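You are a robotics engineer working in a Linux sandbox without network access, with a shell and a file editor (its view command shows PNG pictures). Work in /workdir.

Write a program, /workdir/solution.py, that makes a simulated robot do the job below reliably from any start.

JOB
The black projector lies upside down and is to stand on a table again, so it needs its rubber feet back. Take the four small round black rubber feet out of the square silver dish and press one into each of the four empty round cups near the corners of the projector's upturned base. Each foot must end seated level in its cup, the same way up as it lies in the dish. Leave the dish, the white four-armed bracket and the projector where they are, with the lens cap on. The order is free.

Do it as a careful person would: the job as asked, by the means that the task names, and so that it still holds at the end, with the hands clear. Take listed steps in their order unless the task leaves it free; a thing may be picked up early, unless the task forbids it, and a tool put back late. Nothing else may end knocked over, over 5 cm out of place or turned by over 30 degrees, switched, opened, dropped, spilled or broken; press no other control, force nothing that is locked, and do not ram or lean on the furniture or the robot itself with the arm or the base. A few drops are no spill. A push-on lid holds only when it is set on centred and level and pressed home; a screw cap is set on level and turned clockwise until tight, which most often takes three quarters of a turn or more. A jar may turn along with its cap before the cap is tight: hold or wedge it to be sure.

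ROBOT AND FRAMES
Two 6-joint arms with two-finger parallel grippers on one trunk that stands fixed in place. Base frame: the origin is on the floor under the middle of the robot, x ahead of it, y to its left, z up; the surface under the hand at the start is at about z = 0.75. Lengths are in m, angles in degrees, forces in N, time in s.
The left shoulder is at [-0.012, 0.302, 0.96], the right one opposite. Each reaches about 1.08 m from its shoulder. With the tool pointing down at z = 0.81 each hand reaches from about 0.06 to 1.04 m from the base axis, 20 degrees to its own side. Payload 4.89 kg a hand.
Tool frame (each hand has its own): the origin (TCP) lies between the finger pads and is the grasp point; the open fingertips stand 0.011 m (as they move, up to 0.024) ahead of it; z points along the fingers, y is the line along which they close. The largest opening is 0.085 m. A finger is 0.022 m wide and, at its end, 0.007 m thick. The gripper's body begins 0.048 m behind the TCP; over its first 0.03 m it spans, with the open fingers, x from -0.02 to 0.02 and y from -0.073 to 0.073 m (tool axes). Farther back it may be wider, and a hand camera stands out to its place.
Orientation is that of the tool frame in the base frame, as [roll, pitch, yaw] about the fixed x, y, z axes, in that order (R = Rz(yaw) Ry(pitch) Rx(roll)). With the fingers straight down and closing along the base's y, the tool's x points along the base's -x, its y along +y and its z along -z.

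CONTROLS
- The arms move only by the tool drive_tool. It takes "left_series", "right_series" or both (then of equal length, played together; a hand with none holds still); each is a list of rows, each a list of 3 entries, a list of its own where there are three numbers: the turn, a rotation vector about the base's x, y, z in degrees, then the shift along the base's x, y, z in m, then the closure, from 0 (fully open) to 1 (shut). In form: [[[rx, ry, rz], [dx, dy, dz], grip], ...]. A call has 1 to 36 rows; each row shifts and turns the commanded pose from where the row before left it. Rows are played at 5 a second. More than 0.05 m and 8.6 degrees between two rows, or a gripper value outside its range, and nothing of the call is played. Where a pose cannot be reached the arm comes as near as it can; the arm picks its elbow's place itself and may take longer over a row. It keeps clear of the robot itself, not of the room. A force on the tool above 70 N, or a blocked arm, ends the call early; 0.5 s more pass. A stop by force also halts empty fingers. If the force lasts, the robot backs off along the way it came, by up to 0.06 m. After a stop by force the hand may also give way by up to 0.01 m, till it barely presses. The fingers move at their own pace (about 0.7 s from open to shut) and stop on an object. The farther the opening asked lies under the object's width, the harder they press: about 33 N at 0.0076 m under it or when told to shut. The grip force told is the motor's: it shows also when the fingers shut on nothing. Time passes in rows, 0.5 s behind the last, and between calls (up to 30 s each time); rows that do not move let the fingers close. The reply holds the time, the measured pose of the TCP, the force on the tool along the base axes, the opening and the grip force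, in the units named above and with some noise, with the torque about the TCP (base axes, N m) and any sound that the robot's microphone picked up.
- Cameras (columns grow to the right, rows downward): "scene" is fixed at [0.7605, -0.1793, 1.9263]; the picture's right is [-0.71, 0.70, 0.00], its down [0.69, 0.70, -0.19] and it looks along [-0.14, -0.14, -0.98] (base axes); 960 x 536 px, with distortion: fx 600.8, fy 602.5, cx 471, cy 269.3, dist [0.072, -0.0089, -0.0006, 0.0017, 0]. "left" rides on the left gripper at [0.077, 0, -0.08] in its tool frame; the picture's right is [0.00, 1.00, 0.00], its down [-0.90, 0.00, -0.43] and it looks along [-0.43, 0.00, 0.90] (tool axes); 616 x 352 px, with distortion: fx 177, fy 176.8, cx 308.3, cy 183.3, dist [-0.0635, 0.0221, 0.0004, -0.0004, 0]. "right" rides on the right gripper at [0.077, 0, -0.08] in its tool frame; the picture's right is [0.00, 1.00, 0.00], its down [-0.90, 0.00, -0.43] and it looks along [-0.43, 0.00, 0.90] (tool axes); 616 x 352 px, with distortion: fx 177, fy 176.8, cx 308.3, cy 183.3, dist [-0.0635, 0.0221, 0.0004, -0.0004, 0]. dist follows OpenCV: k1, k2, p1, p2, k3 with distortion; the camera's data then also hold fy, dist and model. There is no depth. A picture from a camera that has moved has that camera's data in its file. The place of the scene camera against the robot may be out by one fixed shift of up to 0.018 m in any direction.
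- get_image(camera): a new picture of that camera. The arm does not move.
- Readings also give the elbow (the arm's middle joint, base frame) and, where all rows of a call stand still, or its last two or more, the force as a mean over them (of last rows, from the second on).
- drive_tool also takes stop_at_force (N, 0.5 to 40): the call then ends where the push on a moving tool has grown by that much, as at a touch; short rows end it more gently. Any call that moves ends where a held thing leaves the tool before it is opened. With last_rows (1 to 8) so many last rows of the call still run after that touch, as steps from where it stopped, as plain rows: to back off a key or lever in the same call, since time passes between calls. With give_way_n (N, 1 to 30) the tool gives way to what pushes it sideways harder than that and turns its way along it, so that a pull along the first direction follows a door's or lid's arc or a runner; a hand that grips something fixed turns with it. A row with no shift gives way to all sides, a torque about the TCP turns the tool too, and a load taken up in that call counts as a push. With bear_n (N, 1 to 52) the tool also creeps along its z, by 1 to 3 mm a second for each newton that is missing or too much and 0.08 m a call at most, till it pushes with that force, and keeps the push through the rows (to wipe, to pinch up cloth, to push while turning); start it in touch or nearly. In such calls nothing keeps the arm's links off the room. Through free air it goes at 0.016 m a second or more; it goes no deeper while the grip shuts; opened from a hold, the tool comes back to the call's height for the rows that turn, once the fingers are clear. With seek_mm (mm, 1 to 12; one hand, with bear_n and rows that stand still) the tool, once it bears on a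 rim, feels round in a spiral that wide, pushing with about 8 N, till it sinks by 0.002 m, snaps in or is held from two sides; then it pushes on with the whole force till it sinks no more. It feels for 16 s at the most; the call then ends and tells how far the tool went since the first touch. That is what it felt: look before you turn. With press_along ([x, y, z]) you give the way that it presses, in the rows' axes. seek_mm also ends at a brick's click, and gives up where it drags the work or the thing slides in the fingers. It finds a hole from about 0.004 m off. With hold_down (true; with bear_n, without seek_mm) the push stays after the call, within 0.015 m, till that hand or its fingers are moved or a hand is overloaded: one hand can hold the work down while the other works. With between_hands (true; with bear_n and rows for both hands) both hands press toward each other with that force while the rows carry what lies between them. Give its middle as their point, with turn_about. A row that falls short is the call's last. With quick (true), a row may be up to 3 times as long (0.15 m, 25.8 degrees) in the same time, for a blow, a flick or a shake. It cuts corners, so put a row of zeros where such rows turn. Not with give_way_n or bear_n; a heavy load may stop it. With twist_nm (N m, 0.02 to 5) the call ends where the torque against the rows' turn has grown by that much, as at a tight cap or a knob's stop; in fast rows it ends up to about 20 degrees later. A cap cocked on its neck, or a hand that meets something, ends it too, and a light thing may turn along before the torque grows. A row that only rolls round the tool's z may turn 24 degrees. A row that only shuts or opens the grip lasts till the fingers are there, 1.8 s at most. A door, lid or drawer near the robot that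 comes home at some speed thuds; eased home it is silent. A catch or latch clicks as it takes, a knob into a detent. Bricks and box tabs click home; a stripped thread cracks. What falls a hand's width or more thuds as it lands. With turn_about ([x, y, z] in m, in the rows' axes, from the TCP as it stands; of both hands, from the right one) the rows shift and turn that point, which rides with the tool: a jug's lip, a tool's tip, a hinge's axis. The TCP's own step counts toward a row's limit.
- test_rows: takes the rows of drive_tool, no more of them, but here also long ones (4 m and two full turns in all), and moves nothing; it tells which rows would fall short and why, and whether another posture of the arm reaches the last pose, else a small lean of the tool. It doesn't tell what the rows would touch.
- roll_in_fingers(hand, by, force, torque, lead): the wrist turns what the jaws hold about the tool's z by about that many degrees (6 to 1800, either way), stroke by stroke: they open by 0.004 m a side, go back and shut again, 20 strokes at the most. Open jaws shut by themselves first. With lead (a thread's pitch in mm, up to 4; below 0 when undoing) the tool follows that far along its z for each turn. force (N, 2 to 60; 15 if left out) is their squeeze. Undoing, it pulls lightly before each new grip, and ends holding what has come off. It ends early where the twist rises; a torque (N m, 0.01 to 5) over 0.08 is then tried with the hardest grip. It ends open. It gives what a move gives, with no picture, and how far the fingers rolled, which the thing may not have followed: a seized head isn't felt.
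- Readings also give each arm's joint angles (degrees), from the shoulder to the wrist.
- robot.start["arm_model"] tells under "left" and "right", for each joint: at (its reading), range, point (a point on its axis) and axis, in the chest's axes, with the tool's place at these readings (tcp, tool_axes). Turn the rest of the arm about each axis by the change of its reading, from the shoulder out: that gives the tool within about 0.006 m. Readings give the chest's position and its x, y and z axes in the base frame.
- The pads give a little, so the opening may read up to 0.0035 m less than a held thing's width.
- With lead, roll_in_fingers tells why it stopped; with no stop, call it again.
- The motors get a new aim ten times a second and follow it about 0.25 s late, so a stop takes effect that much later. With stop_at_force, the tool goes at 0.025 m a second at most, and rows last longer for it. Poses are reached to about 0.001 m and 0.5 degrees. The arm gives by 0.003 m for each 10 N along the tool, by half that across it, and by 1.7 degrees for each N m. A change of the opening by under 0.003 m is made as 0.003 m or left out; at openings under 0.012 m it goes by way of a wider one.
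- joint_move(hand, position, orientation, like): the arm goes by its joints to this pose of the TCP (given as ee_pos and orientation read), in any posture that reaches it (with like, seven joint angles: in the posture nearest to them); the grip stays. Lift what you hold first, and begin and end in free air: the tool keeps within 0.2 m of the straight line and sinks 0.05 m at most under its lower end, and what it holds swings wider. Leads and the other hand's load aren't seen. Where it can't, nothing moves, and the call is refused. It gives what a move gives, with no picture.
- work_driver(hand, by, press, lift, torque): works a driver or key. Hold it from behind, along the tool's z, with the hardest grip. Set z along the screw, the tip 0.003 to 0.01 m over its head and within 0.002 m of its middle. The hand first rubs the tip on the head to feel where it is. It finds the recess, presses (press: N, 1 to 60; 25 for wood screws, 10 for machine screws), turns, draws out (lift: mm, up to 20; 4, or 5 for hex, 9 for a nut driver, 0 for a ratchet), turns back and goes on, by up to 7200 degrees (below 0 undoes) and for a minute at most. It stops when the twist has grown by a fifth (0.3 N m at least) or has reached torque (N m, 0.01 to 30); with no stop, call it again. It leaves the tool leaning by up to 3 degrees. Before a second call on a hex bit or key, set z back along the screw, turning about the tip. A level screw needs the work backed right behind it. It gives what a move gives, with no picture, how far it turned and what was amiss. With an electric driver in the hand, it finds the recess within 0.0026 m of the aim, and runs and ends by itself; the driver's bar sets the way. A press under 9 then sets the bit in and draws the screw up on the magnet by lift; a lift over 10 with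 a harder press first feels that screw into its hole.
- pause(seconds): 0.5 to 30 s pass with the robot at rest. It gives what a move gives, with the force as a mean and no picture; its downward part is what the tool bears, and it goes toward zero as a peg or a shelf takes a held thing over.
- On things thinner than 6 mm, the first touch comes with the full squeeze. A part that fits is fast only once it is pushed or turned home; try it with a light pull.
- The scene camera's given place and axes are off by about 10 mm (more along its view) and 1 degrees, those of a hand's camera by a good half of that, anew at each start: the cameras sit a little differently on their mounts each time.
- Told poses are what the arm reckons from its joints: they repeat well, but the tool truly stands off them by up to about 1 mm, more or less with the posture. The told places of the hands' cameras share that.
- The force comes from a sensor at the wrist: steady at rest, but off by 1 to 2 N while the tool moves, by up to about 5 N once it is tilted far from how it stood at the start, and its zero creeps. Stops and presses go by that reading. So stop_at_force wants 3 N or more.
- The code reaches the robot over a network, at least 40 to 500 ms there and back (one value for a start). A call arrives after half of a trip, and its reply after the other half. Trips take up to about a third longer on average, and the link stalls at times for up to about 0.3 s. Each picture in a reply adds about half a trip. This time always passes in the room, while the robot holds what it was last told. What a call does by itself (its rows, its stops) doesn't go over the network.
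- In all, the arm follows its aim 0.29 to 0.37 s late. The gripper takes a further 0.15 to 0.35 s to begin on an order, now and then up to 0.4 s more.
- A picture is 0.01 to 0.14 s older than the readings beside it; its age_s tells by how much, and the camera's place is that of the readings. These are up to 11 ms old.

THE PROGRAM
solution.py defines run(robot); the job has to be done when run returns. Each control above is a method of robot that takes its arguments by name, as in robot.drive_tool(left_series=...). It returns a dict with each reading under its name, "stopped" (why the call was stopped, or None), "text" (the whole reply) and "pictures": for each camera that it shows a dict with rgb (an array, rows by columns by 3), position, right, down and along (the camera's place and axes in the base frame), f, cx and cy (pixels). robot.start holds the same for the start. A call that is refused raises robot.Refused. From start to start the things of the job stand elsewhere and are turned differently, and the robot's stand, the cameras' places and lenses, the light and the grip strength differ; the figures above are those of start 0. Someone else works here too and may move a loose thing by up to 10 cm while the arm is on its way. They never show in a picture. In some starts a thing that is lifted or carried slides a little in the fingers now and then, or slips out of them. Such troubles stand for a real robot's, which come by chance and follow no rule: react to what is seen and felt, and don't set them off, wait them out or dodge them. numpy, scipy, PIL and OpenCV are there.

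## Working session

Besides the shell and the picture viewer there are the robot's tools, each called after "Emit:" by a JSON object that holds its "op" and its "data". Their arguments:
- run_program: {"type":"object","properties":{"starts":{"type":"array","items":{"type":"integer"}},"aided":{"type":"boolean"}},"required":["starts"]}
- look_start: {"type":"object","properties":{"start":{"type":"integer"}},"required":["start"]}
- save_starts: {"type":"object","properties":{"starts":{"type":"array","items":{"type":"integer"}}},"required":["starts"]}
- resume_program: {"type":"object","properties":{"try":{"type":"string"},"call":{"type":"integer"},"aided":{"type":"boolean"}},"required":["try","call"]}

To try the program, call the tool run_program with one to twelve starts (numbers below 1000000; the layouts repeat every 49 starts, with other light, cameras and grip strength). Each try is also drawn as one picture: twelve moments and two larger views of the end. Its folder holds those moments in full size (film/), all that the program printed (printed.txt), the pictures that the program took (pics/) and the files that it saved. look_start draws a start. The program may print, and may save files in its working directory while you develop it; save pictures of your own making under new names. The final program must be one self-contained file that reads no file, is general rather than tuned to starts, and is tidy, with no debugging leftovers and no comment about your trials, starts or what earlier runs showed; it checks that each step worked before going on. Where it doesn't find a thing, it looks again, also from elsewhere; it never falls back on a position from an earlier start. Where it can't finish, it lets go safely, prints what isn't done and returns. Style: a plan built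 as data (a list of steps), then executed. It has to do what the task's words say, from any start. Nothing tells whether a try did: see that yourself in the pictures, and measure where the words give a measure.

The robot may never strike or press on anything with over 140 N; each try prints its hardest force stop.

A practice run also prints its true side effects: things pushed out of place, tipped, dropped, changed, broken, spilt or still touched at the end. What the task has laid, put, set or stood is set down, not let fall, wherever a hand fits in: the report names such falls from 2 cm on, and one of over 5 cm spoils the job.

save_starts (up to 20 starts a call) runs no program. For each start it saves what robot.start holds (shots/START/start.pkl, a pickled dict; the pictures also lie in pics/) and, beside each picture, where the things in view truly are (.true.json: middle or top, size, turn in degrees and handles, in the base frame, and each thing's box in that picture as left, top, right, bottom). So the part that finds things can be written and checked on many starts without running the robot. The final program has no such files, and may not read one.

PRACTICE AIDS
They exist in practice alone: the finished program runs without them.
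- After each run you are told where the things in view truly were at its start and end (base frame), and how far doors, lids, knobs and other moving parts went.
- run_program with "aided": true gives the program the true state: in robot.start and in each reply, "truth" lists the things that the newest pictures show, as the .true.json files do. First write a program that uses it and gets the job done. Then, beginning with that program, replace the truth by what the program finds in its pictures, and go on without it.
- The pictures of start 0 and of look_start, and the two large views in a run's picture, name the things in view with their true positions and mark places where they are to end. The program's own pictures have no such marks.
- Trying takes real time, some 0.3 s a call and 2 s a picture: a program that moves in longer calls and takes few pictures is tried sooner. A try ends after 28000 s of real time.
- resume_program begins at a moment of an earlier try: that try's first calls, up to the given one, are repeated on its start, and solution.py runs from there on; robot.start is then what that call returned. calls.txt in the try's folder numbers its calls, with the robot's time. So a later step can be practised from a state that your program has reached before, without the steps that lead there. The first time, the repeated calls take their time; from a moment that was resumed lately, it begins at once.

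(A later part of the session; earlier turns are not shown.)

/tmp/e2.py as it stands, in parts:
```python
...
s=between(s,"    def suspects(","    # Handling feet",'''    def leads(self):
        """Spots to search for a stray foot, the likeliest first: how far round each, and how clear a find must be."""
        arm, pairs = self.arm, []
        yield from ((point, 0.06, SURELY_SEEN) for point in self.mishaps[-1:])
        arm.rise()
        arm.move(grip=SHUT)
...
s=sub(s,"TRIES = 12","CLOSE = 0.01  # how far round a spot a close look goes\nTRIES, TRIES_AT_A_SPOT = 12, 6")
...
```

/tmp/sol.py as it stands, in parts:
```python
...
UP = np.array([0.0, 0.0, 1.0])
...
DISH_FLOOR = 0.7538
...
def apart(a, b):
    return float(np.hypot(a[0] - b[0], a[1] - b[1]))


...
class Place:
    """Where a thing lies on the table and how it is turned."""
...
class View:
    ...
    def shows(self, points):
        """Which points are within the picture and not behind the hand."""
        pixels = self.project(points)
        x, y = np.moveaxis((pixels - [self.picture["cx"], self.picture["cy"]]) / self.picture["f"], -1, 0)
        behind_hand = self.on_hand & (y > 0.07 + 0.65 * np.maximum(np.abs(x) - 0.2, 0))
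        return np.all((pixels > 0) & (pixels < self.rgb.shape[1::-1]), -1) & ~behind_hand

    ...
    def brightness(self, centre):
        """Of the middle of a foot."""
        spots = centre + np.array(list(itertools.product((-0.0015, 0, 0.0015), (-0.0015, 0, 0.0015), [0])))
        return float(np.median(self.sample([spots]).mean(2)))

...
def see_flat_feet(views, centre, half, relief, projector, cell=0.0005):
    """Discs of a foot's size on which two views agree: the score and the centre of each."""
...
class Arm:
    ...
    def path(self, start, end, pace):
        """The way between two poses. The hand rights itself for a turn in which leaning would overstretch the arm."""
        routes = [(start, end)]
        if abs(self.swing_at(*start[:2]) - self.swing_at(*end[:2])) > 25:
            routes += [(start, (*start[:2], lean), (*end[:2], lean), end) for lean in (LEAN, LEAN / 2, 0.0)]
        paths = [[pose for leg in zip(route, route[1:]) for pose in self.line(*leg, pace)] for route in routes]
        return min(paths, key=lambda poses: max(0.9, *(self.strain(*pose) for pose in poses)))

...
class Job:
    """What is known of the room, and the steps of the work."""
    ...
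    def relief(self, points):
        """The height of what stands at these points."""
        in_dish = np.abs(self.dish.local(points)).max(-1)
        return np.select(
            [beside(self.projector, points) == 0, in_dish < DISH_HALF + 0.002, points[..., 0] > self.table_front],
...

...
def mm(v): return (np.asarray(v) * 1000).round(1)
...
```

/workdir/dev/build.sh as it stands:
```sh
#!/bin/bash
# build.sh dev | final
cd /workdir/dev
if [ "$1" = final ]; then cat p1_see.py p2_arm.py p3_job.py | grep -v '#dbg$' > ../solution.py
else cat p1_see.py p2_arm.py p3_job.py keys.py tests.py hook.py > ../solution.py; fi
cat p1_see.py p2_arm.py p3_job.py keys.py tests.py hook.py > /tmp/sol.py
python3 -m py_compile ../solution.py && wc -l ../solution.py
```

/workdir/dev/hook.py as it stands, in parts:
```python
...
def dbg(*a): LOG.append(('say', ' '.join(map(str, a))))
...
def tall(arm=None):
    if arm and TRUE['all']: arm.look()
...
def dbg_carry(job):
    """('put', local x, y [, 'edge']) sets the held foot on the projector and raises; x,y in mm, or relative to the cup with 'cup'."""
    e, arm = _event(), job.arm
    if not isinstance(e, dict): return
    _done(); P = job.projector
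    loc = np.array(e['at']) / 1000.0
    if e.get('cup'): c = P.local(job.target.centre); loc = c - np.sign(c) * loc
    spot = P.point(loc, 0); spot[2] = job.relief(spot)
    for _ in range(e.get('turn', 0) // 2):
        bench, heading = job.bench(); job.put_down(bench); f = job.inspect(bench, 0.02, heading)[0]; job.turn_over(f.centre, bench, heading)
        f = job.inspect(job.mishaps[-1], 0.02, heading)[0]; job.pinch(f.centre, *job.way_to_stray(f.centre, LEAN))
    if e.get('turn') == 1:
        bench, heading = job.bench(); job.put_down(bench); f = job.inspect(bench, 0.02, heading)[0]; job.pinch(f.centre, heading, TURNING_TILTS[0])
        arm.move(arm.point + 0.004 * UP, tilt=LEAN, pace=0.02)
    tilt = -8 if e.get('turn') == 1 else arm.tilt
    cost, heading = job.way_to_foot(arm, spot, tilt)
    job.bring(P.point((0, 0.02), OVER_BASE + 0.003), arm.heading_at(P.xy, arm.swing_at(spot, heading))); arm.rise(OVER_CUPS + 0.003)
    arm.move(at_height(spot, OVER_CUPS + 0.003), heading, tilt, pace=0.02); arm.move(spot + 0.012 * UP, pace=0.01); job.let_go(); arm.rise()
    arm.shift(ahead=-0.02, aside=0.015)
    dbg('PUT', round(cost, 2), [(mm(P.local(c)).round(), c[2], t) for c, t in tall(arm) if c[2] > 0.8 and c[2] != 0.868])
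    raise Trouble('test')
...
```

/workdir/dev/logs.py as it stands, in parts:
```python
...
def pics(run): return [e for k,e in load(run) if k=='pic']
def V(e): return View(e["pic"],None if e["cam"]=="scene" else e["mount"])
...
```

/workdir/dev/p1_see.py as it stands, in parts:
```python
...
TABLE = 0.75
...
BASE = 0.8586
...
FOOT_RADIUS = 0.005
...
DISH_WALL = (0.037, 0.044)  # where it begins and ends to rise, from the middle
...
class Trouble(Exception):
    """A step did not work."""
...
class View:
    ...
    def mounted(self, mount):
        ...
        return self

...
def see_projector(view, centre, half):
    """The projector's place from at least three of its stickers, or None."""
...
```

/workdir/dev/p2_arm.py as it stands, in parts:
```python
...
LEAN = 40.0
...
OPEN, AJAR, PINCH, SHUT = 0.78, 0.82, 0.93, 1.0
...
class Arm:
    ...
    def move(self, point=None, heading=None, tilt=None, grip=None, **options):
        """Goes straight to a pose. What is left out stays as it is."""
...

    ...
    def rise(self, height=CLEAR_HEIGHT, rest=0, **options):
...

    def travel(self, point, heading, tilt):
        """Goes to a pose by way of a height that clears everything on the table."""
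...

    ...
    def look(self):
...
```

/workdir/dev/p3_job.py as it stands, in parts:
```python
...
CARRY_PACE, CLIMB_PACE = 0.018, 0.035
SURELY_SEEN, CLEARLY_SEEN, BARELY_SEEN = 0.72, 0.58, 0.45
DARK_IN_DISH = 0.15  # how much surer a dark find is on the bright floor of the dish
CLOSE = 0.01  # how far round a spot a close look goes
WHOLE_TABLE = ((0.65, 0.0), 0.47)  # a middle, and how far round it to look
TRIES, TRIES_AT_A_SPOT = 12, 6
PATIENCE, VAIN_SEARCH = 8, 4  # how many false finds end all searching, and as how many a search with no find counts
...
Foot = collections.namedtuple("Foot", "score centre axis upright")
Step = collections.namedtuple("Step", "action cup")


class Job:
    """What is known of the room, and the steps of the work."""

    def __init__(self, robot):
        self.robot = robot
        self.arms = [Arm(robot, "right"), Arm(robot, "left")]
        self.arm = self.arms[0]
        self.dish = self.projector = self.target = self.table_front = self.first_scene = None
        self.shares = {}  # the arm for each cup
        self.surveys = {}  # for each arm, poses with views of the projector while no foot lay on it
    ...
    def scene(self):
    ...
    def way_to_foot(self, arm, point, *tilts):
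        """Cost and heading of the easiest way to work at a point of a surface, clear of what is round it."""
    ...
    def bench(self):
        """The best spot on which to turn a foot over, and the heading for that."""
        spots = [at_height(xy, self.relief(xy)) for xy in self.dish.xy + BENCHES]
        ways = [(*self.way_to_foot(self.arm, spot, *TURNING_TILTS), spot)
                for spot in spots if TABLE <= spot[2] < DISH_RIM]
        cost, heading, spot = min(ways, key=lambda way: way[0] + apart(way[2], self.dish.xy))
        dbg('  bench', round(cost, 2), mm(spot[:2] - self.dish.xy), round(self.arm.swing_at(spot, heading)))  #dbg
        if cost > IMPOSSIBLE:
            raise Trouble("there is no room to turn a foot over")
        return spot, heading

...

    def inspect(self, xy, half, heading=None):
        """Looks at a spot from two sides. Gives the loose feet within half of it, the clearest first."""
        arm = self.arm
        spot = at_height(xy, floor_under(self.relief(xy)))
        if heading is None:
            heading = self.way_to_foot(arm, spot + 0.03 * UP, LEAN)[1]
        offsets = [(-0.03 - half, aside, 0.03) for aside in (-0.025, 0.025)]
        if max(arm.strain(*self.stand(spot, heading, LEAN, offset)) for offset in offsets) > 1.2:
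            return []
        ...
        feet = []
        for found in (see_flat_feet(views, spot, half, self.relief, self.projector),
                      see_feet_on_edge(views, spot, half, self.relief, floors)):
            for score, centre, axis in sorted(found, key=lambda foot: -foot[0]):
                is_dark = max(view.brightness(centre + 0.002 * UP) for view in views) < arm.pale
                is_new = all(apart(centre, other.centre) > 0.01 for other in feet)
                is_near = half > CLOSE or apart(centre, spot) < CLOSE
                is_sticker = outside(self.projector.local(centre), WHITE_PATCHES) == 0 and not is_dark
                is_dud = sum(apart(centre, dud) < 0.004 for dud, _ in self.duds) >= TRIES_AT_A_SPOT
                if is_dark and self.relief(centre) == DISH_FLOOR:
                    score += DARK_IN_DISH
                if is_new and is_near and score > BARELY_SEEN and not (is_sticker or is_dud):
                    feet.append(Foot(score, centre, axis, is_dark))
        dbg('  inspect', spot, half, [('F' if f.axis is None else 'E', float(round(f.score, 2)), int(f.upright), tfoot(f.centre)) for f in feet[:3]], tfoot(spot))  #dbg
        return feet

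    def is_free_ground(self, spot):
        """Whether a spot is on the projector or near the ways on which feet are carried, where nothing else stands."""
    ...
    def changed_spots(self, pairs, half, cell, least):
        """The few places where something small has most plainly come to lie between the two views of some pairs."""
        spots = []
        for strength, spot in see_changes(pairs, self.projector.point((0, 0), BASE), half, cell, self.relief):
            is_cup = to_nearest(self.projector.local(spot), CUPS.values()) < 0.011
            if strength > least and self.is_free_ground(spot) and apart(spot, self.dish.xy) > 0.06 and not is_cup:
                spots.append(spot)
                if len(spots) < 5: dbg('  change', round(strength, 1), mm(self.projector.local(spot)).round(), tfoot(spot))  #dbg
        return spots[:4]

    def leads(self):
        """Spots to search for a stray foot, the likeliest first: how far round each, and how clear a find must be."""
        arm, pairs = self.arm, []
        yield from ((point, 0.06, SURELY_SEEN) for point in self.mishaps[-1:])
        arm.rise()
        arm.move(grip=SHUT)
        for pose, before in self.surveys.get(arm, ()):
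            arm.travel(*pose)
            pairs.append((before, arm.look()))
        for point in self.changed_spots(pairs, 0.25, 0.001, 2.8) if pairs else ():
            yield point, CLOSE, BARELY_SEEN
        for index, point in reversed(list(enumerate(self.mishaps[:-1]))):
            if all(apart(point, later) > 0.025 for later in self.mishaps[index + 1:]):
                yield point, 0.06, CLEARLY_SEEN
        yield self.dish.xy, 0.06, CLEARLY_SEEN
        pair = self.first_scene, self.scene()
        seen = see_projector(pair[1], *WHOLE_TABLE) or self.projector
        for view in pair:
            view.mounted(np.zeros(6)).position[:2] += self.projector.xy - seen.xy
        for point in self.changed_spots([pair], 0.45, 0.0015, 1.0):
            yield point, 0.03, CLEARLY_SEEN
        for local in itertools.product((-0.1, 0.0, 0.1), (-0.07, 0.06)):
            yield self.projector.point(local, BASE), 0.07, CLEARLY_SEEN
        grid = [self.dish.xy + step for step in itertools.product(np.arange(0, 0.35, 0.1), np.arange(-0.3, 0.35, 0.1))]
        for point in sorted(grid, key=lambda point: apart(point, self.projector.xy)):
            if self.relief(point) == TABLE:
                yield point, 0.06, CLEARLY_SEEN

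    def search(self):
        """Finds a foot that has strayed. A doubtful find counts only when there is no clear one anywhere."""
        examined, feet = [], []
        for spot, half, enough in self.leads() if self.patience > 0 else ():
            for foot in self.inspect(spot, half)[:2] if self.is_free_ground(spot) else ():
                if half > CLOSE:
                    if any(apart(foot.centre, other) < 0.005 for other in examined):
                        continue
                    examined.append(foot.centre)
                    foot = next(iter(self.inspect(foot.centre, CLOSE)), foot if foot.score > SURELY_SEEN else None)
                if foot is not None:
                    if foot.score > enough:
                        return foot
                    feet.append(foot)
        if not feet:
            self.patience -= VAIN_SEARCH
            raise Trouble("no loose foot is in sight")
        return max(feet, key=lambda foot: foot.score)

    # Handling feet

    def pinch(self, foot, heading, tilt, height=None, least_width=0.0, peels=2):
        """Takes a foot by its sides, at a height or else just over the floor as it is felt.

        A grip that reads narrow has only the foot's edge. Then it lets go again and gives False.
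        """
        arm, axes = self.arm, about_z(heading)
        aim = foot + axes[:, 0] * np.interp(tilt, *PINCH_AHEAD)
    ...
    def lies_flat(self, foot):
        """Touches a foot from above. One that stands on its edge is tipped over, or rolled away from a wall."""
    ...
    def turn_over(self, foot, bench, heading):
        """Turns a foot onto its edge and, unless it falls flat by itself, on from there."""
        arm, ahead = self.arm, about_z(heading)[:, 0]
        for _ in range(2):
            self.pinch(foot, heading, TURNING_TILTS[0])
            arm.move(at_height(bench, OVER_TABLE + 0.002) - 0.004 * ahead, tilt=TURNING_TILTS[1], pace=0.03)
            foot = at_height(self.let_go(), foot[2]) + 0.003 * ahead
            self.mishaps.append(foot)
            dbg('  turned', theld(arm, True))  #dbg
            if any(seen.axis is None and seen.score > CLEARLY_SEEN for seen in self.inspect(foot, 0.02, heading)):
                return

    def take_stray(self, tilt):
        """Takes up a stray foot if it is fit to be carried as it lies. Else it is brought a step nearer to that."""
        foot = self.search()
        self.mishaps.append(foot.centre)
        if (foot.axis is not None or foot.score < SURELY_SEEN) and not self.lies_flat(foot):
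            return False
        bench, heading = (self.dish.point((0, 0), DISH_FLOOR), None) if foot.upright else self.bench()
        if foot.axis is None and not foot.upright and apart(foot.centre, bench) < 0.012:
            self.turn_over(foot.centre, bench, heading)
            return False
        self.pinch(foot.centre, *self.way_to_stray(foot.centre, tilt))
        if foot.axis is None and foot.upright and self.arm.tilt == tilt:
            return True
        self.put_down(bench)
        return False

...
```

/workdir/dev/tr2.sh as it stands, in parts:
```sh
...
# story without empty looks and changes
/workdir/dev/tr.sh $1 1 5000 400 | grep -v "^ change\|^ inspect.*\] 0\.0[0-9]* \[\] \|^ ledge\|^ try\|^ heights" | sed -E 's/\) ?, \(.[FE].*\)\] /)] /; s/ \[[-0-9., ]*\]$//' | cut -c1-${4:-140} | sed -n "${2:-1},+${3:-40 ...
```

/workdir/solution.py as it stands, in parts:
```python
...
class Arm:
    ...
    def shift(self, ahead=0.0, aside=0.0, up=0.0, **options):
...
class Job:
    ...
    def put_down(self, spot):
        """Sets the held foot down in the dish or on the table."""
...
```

View /tmp/a.png

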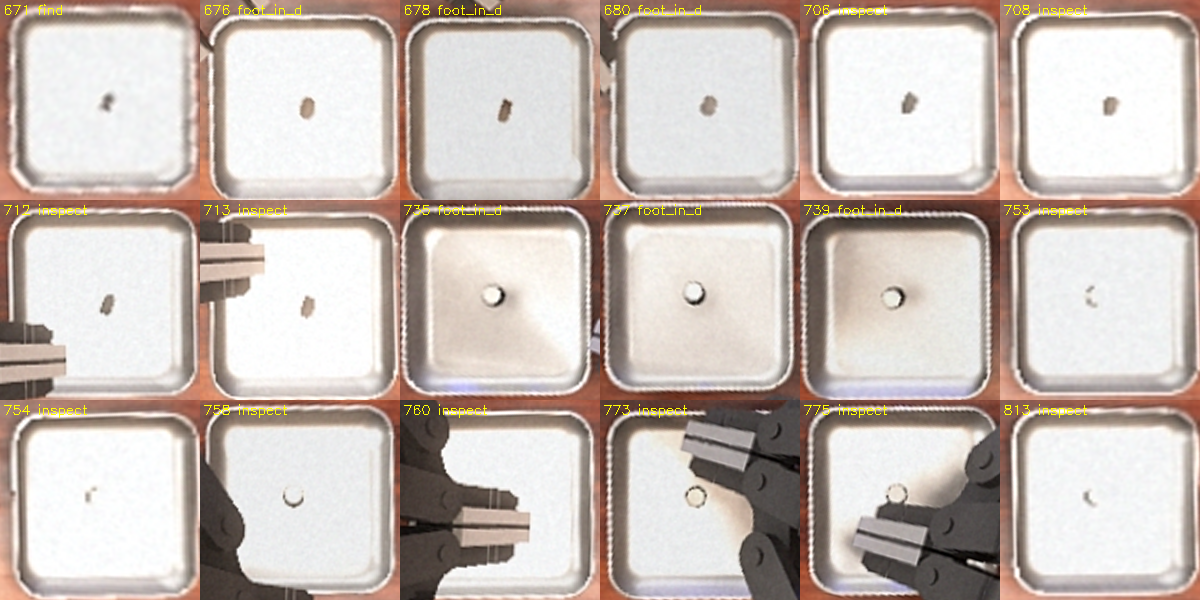

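```bash
cd /workdir; cat > /tmp/t30.py <<'E'
import sys; sys.path[:0]=['/workdir/dev']
from logs import *
P=[e for e in pics('040_start161') if e['clock']>730 and e['cam']!='scene' and e['point'] is not None and apart(e['point'],(0.632,-0.05))<0.13 and e['where'][2] in('inspect','foot_in_dish') or e['where'][1:2]==['look_from_near'] and e['clock']>730 and apart(e['point'],(0.632,-0.05))<0.13]
class J: pass
j=J(); j.dish=Place((0.632,-0.051),0); j.projector=Place((0.661,0.268),3); j.table_front=.56
rel=lambda p:Job.relief(j,p)
c=np.array([0.636,-0.047,DISH_FLOOR])
out=[]
for a,b in zip(P,P[1:]):
    if b['clock']-a['clock']>3: continue
    vs=[V(a),V(b)]
    if not all(v.shows(c) for v in vs): continue
    f=[(round(float(s),2),mm(p-c)[:2].tolist(),int(max(v.brightness(p+.002*UP) for v in vs))) for s,p,_ in see_flat_feet(vs,c,0.012,rel,j.projector)]
    print(int(a['clock']),a['where'][2],[int(1000*np.linalg.norm(v.position-c)) for v in vs],[int(np.degrees(np.arctan2(apart(v.position,c),v.position[2]-c[2]))) for v in vs],max(f,default=None))
E
python3 /tmp/t30.py | head -32
```

```text
735 foot_in_dish [189, 193] [21, 24] (0.63, [-0.5, -0.5], 249)
737 foot_in_dish [193, 190] [24, 22] (0.63, [1.0, -0.5], 244)
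753 inspect [237, 236] [21, 20] None
813 inspect [240, 239] [22, 21] None
891 foot_in_dish [190, 195] [22, 25] (0.61, [-1.0, -0.5], 228)
893 foot_in_dish [195, 191] [25, 23] (0.61, [1.0, -0.5], 238)
925 inspect [237, 236] [21, 21] None
948 inspect [238, 237] [21, 21] None
1178 foot_in_dish [190, 195] [22, 25] (0.62, [-1.0, -1.5], 246)
1179 foot_in_dish [195, 192] [25, 23] (0.59, [1.5, -2.5], 251)
1243 inspect [237, 236] [21, 20] None
1286 inspect [237, 236] [21, 20] None
1345 foot_in_dish [191, 196] [23, 26] (0.59, [0.5, -3.0], 247)
1347 foot_in_dish [196, 193] [26, 24] (0.6, [1.0, -3.0], 247)
1433 foot_in_dish [191, 195] [22, 25] (0.57, [0.0, -3.0], 252)
1435 foot_in_dish [195, 192] [25, 23] (0.59, [-1.0, -1.5], 252)
1437 foot_in_dish [192, 181] [23, 19] (0.6, [-1.0, -1.5], 250)
1439 inspect [181, 185] [19, 22] (0.67, [0.0, -2.5], 251)
1456 inspect [176, 176] [13, 13] (0.33, [-0.5, 0.5], 254)
1461 inspect [223, 174] [18, 11] None
1517 inspect [237, 236] [21, 20] None
1536 inspect [237, 237] [21, 21] None
1693 foot_in_dish [191, 196] [22, 25] (0.58, [0.5, -3.0], 253)
1695 foot_in_dish [196, 192] [25, 24] (0.58, [0.5, -3.0], 253)
1697 foot_in_dish [192, 181] [24, 19] (0.64, [0.0, -3.0], 246)
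1698 inspect [181, 183] [19, 20] (0.66, [0.0, -3.0], 242)
1716 inspect [176, 175] [13, 13] None
1720 inspect [222, 174] [18, 11] (0.3, [0.0, 0.5], 250)
1757 inspect [237, 235] [21, 20] None
1777 inspect [237, 236] [21, 21] None
1943 foot_in_dish [191, 195] [22, 24] (0.62, [0.0, -2.5], 254)
1945 foot_in_dish [195, 193] [24, 23] (0.62, [0.5, -3.0], 254)
```

```bash
cd /workdir; cat >> /tmp/t30.py <<'E'
print()
for e in P[:12]+[e for e in P if 1430<e['clock']<1465]:
    v=V(e); print(int(e['clock']),e['where'][2],round(e['heading']),round(e['tilt']),mm(e['point']-c).round(),mm(v.position-c).round(),int(v.brightness(c+[0,.015,0])),bool(v.shows(c)))
E
python3 /tmp/t30.py | tail -23; grep -h 'bench\|turned\|PEEL\|lies' runs/040_start{117,164,167,171,174,175,178}/dbg.txt | cut -c1-90
```

```text
1995 foot_in_dish [195, 193] [25, 24] (0.62, [0.0, -3.0], 254)

735 foot_in_dish -289 40 [-28. -65.  35.] [-28. -62. 176.] 214 True
737 foot_in_dish -289 40 [-72. -39.  35.] [-72. -37. 176.] 234 True
739 foot_in_dish -289 40 [ 23. -72.  35.] [ 22. -70. 176.] 202 True
753 inspect -90 40 [-31.  85.  80.] [-29.  82. 222.] 239 True
754 inspect -90 40 [19. 85. 80.] [ 21.  82. 221.] 253 True
758 inspect -93 40 [-63.   5.  30.] [-61.   2. 171.] 237 False
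760 inspect -93 40 [-13.   3.  30.] [-11.   0. 171.] 69 False
773 inspect -286 40 [ 23. -11.  30.] [ 22.  -7. 172.] 236 False
775 inspect -286 40 [-25.   4.  30.] [-25.   6. 172.] 246 False
813 inspect -89 40 [-32.  89.  81.] [-29.  86. 222.] 247 True
815 inspect -89 40 [17. 89. 81.] [ 20.  87. 222.] 242 True
820 inspect -149 40 [-21.  76.  71.] [-21.  72. 212.] 244 True
1433 foot_in_dish -289 40 [-30. -70.  35.] [-31. -67. 176.] 212 True
1435 foot_in_dish -289 40 [-74. -44.  34.] [-75. -41. 176.] 242 True
1437 foot_in_dish -289 40 [ 21. -77.  35.] [ 20. -74. 176.] 206 True
1439 inspect -287 40 [ -6. -62.  30.] [ -7. -60. 171.] 211 True
1440 inspect -287 40 [-54. -48.  30.] [-54. -45. 171.] 211 True
1456 inspect -89 40 [-28.  36.  30.] [-26.  32. 172.] 254 True
1457 inspect -89 40 [21. 36. 30.] [ 24.  33. 171.] 233 True
1461 inspect -139 40 [-19.  73.  70.] [-19.  70. 212.] 238 True
1462 inspect -139 40 [13. 35. 30.] [ 13.  32. 171.] 246 True
  bench 0.23 [ 15. 180.] 100
  bench 0.23 [ 15. 180.] 100
  lies 9.4 40.0 ([203.6, -2.6, -0.0], 0) [0.9659 0.2588 0.    ]
  bench 0.23 [ 15. 180.] 100
  bench 0.23 [ 15. 180.] 100
  turned ([6.8, 4.0, -11.6], 38)
  bench 0.65 [0. 0.] 250
  turned ([2.4, 1.3, -13.0], 90)
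  lies 8.8 40.0 ([35.8, 59.9, 0.6], 0) [0. 1. 0.]
  bench 0.65 [0. 0.] 250
  bench 0.65 [0. 0.] 250
  turned ([10.3, -0.4, -13.7], 0)
  bench 0.16 [ 15. 180.] 110
  turned ([2.8, 0.4, -13.8], 90)
  turned ([5.0, 0.8, -15.9], 180)
  bench 0.16 [ 15. 180.] 110
  bench 0.16 [ 15. 180.] 110
  turned ([9.6, -3.1, -15.6], 0)
  lies 4.8 40.0 None [0.5   0.866 0.   ]
PEELED
  bench 0.27 [ 15. 180.] 100
  turned ([2.8, 0.5, -14.5], 90)
  turned None
  bench 0.27 [ 15. 180.] 100
  bench 0.27 [ 15. 180.] 100
  bench 0.41 [ 15. 140.] 90
  bench 0.41 [ 15. 140.] 90
  turned ([9.9, -1.4, -16.0], 0)
  bench 0.17 [ 15. 140.] 110
  bench 0.17 [ 15. 140.] 110
  bench 0.17 [ 15. 140.] 110
  turned ([10.0, -1.7, -14.0], 0)
```

```bash
cd /workdir; grep -h '^  lies [3-6]\..*180)' runs/*/dbg.txt | cut -c1-70 | head -5; cp dev/p3_job.py dev/p3_v9.py; cat > /tmp/e.py <<'E'
def sub(f,a,b):
    p='/workdir/dev/'+f; s=open(p).read(); assert s.count(a)==1,(s.count(a),a); open(p,'w').write(s.replace(a,b))
def between(f,a,b,new):
    p='/workdir/dev/'+f; s=open(p).read(); assert s.count(a)==1,(s.count(a),a); i=s.index(a); j=s.index(b,i); open(p,'w').write(s[:i]+new+s[j:])
S,A,J='p1_see.py','p2_arm.py','p3_job.py'
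sub(J,'''SURELY_SEEN, CLEARLY_SEEN, BARELY_SEEN = 0.72, 0.58, 0.45
DARK_IN_DISH = 0.15  # how much surer a dark find is on the bright floor of the dish
''','''SURELY_FLAT, SURELY_SEEN, CLEARLY_SEEN, BARELY_SEEN = 0.88, 0.72, 0.58, 0.45
IN_DISH = 0.15  # how much surer a find is on the bright, plain floor of the dish
''')
sub(J,'''Step = collections''','''# A spot to search: how far round it, how clear a find must be to end the search, the heading from which to look,
# and the score of the spot itself if nothing is made out there.
Lead = collections.namedtuple("Lead", "spot half enough heading hint", defaults=(CLEARLY_SEEN, None, 0.0))
Step = collections''')
sub(J,'''class Job:
''','''def is_surely_flat(foot):
    """Whether a foot is seen well enough to rule out that it stands on its edge, where it looks dark too."""
    return foot.axis is None and foot.score > (SURELY_FLAT if foot.upright else SURELY_SEEN)


class Job:
''')
sub(J,'''                is_dud = sum(apart(centre, dud) < 0.004 for dud, _ in self.duds) >= TRIES_AT_A_SPOT
                if is_dark and self.relief(centre) == DISH_FLOOR:
                    score += DARK_IN_DISH
                if is_new and is_near and score > BARELY_SEEN and not (is_sticker or is_dud):
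''','''                if np.abs(self.dish.local(centre)).max() < DISH_WALL[0] - (0 if is_dark else FOOT_RADIUS):
                    score += IN_DISH
                if is_new and is_near and score > BARELY_SEEN and not (is_sticker or self.is_dud(centre)):
''')
sub(J,'''    def inspect(self''','''    def is_dud(self, spot):
        return sum(apart(spot, dud) < 0.004 for dud, _ in self.duds) >= TRIES_AT_A_SPOT

    def inspect(self''')
sub(J,'''                spots.append(spot)
''','''                spots.append((strength, spot))
''')
between(J,'    def leads(self):','    # Handling feet','''    def leads(self):
        """Spots to search for a stray foot, the likeliest first."""
        arm, pairs = self.arm, []
        yield from (Lead(point, half, SURELY_SEEN) for point in self.mishaps[-1:] for half in (0.02, 0.06))
        arm.rise()
        arm.move(grip=SHUT)
        for pose, before in self.surveys.get(arm, ()):
            arm.travel(*pose)
            pairs.append((before, arm.look()))
        for strength, point in self.changed_spots(pairs, 0.25, 0.001, 2.8) if pairs else ():
            yield Lead(point, CLOSE, BARELY_SEEN, hint=min(strength / 8, CLEARLY_SEEN))
        for index, point in reversed(list(enumerate(self.mishaps[:-1]))):
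            if all(apart(point, later) > 0.025 for later in self.mishaps[index + 1:]):
                yield Lead(point, 0.06)
        yield Lead(self.dish.xy, 0.04, heading=self.way_to_foot(arm, self.dish.point((0, 0), DISH_FLOOR), LEAN)[1])
        yield Lead(self.dish.xy, 0.06)
        pair = self.first_scene, self.scene()
        seen = see_projector(pair[1], *WHOLE_TABLE) or self.projector
        for view in pair:
            view.mounted(np.zeros(6)).position[:2] += self.projector.xy - seen.xy
        for _, point in self.changed_spots([pair], 0.45, 0.0015, 1.0):
            yield Lead(point, 0.03)
        for local in itertools.product((-0.1, 0.0, 0.1), (-0.07, 0.06)):
            yield Lead(self.projector.point(local, BASE), 0.07)
        grid = [self.dish.xy + step for step in itertools.product(np.arange(0, 0.35, 0.1), np.arange(-0.3, 0.35, 0.1))]
        for point in sorted(grid, key=lambda point: apart(point, self.projector.xy)):
            if self.relief(point) == TABLE:
                yield Lead(point, 0.06)

    def follow_up(self, lead, examined):
        """The feet found at a lead. What a wide look shows is looked at from near, unless that was done before."""
        feet = self.inspect(lead.spot, lead.half, lead.heading)[:2]
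        if not feet and lead.hint and not self.is_dud(lead.spot):
            yield Foot(lead.hint, lead.spot, None, True)
        for foot in feet:
            if lead.half <= CLOSE:
                yield foot
            elif all(apart(foot.centre, old.centre) > 0.005 or foot.score > old.score + 0.1 for old in examined):
                examined.append(foot)
                yield from self.inspect(foot.centre, CLOSE, lead.heading)[:1] or [foot] * int(foot.score > SURELY_SEEN)

    def search(self):
        """Finds a foot that has strayed. A doubtful find counts only when there is no clear one anywhere."""
        examined, feet = [], []
        for lead in self.leads() if self.patience > 0 else ():
            for foot in self.follow_up(lead, examined) if self.is_free_ground(lead.spot) else ():
                if foot.score > lead.enough:
                    return foot
                feet.append(foot)
        if not feet:
            self.patience -= VAIN_SEARCH
            raise Trouble("no loose foot is in sight")
        return max(feet, key=lambda foot: foot.score)

''')
sub(J,'''                yield from self.inspect(foot.centre, CLOSE, lead.heading)[:1] or [foot] * int(foot.score > SURELY_SEEN)
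''','''                nearer = self.inspect(foot.centre, CLOSE, lead.heading)
                if nearer or foot.score > SURELY_SEEN:
                    yield nearer[0] if nearer else foot
''')
sub(J,'''            if any(seen.axis is None and seen.score > CLEARLY_SEEN for seen in self.inspect(foot, 0.02, heading)):
''','''            if any(map(is_surely_flat, self.inspect(foot, 0.02, heading))):
''')
sub(J,'''        if (foot.axis is not None or foot.score < SURELY_SEEN) and not self.lies_flat(foot):
''','''        if not (is_surely_flat(foot) or self.lies_flat(foot)):
''')
sub(J,'''        cost, heading, spot = min(ways, key=lambda way: way[0] + apart(way[2], self.dish.xy))
''','''        cost, heading, spot = min(ways, key=lambda way: way[0] + (apart(way[2], self.dish.xy) or 0.5))
''')
sub(J,'''        """The best spot on which to turn a foot over, and the heading for that."""''',
'''        """The best spot on which to turn a foot over, near the dish but rather not in it, and the heading for that."""''')
E
python3 /tmp/e.py; grep -n 'def lies_flat' -A24 dev/p3_job.py | head -5; grep -n 'self.inspect\|\.inspect(' dev/*.py | grep -v '_v[0-9]' | cut -c1-130
```

```text
  lies 4.3 20.0 ([-1.4, 1.7, -2.3], 180) [1. 0. 0.]
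  lies 4.9 40.0 ([-0.4, -1.4, -2.9], 180) [0.9659 0.2588 0.    ]
536:    def lies_flat(self, foot):
537-        """Touches a foot from above. One that stands on its edge is tipped over, or rolled away from a wall."""
538-        arm, floor = self.arm, foot.centre - FOOT_HEIGHT / 2 * UP
539-        heading, tilt = self.way_to_stray(foot.centre, LEAN)
540-        self.duds.append((foot.centre, heading))
dev/final_037.py:1014:            for foot in self.inspect(spot, half)[:2] if self.is_free_ground(spot) else ():
dev/final_037.py:1019:                    foot = next(iter(self.inspect(foot.centre, CLOSE)), foot if foot.score > SURELY_SEEN els
dev/final_037.py:1166:            if any(seen.axis is None and seen.score > CLEARLY_SEEN for seen in self.inspect(foot, 0.02, head
dev/hook.py:53:        bench, heading = job.bench(); job.put_down(bench); f = job.inspect(bench, 0.02, heading)[0]; job.turn_over(
dev/hook.py:54:        f = job.inspect(job.mishaps[-1], 0.02, heading)[0]; job.pinch(f.centre, *job.way_to_stray(f.centre, LEAN))
dev/hook.py:56:        bench, heading = job.bench(); job.put_down(bench); f = job.inspect(bench, 0.02, heading)[0]; job.pinch(f.ce
dev/p3_job.py:395:        feet = self.inspect(lead.spot, lead.half, lead.heading)[:2]
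dev/p3_job.py:403:                nearer = self.inspect(foot.centre, CLOSE, lead.heading)
dev/p3_job.py:567:            if any(map(is_surely_flat, self.inspect(foot, 0.02, heading))):
```

```bash
cd /workdir; python3 - <<'E'
p='dev/hook.py'; s=open(p).read()
a="    tilt = -8 if e.get('turn') == 1 else arm.tilt\n"
assert s.count(a)==1
s=s.replace(a,"""    if e.get('dish'):
        job.put_down(job.dish.point(loc, DISH_FLOOR)); job.mishaps.pop(); arm.rise(); arm.shift(ahead=-0.02, aside=0.03)
        dbg('PUT', [(c, t) for c, t in tall(arm) if c[2] < 0.8]); raise Trouble('test')
"""+a)
open(p,'w').write(s)
E
cat > dev/tests.py <<'E'
A = lambda x, y, **k: dict(at=(x, y), **k)
TESTS = {14: {4: A(5, 5, turn=2, dish=1)}, 17: {4: A(-15, 10, turn=2, dish=1)}, 20: {4: A(12, -15, turn=2, dish=1)}, 27: {4: A(0, -10, turn=2, dish=1)},
         15: {1: A(-21, 29, turn=1)}, 24: {1: A(0, 24, turn=1)}, 29: {1: A(15, 15, turn=1)}, 32: {1: A(-10, 35, turn=1)}}
LIMIT = 1400
E
dev/build.sh final; awk 'length>120{print FILENAME": "FNR": "length": "$0}' solution.py; dev/build.sh dev
```

```text
1469 ../solution.py
1625 ../solution.py
```

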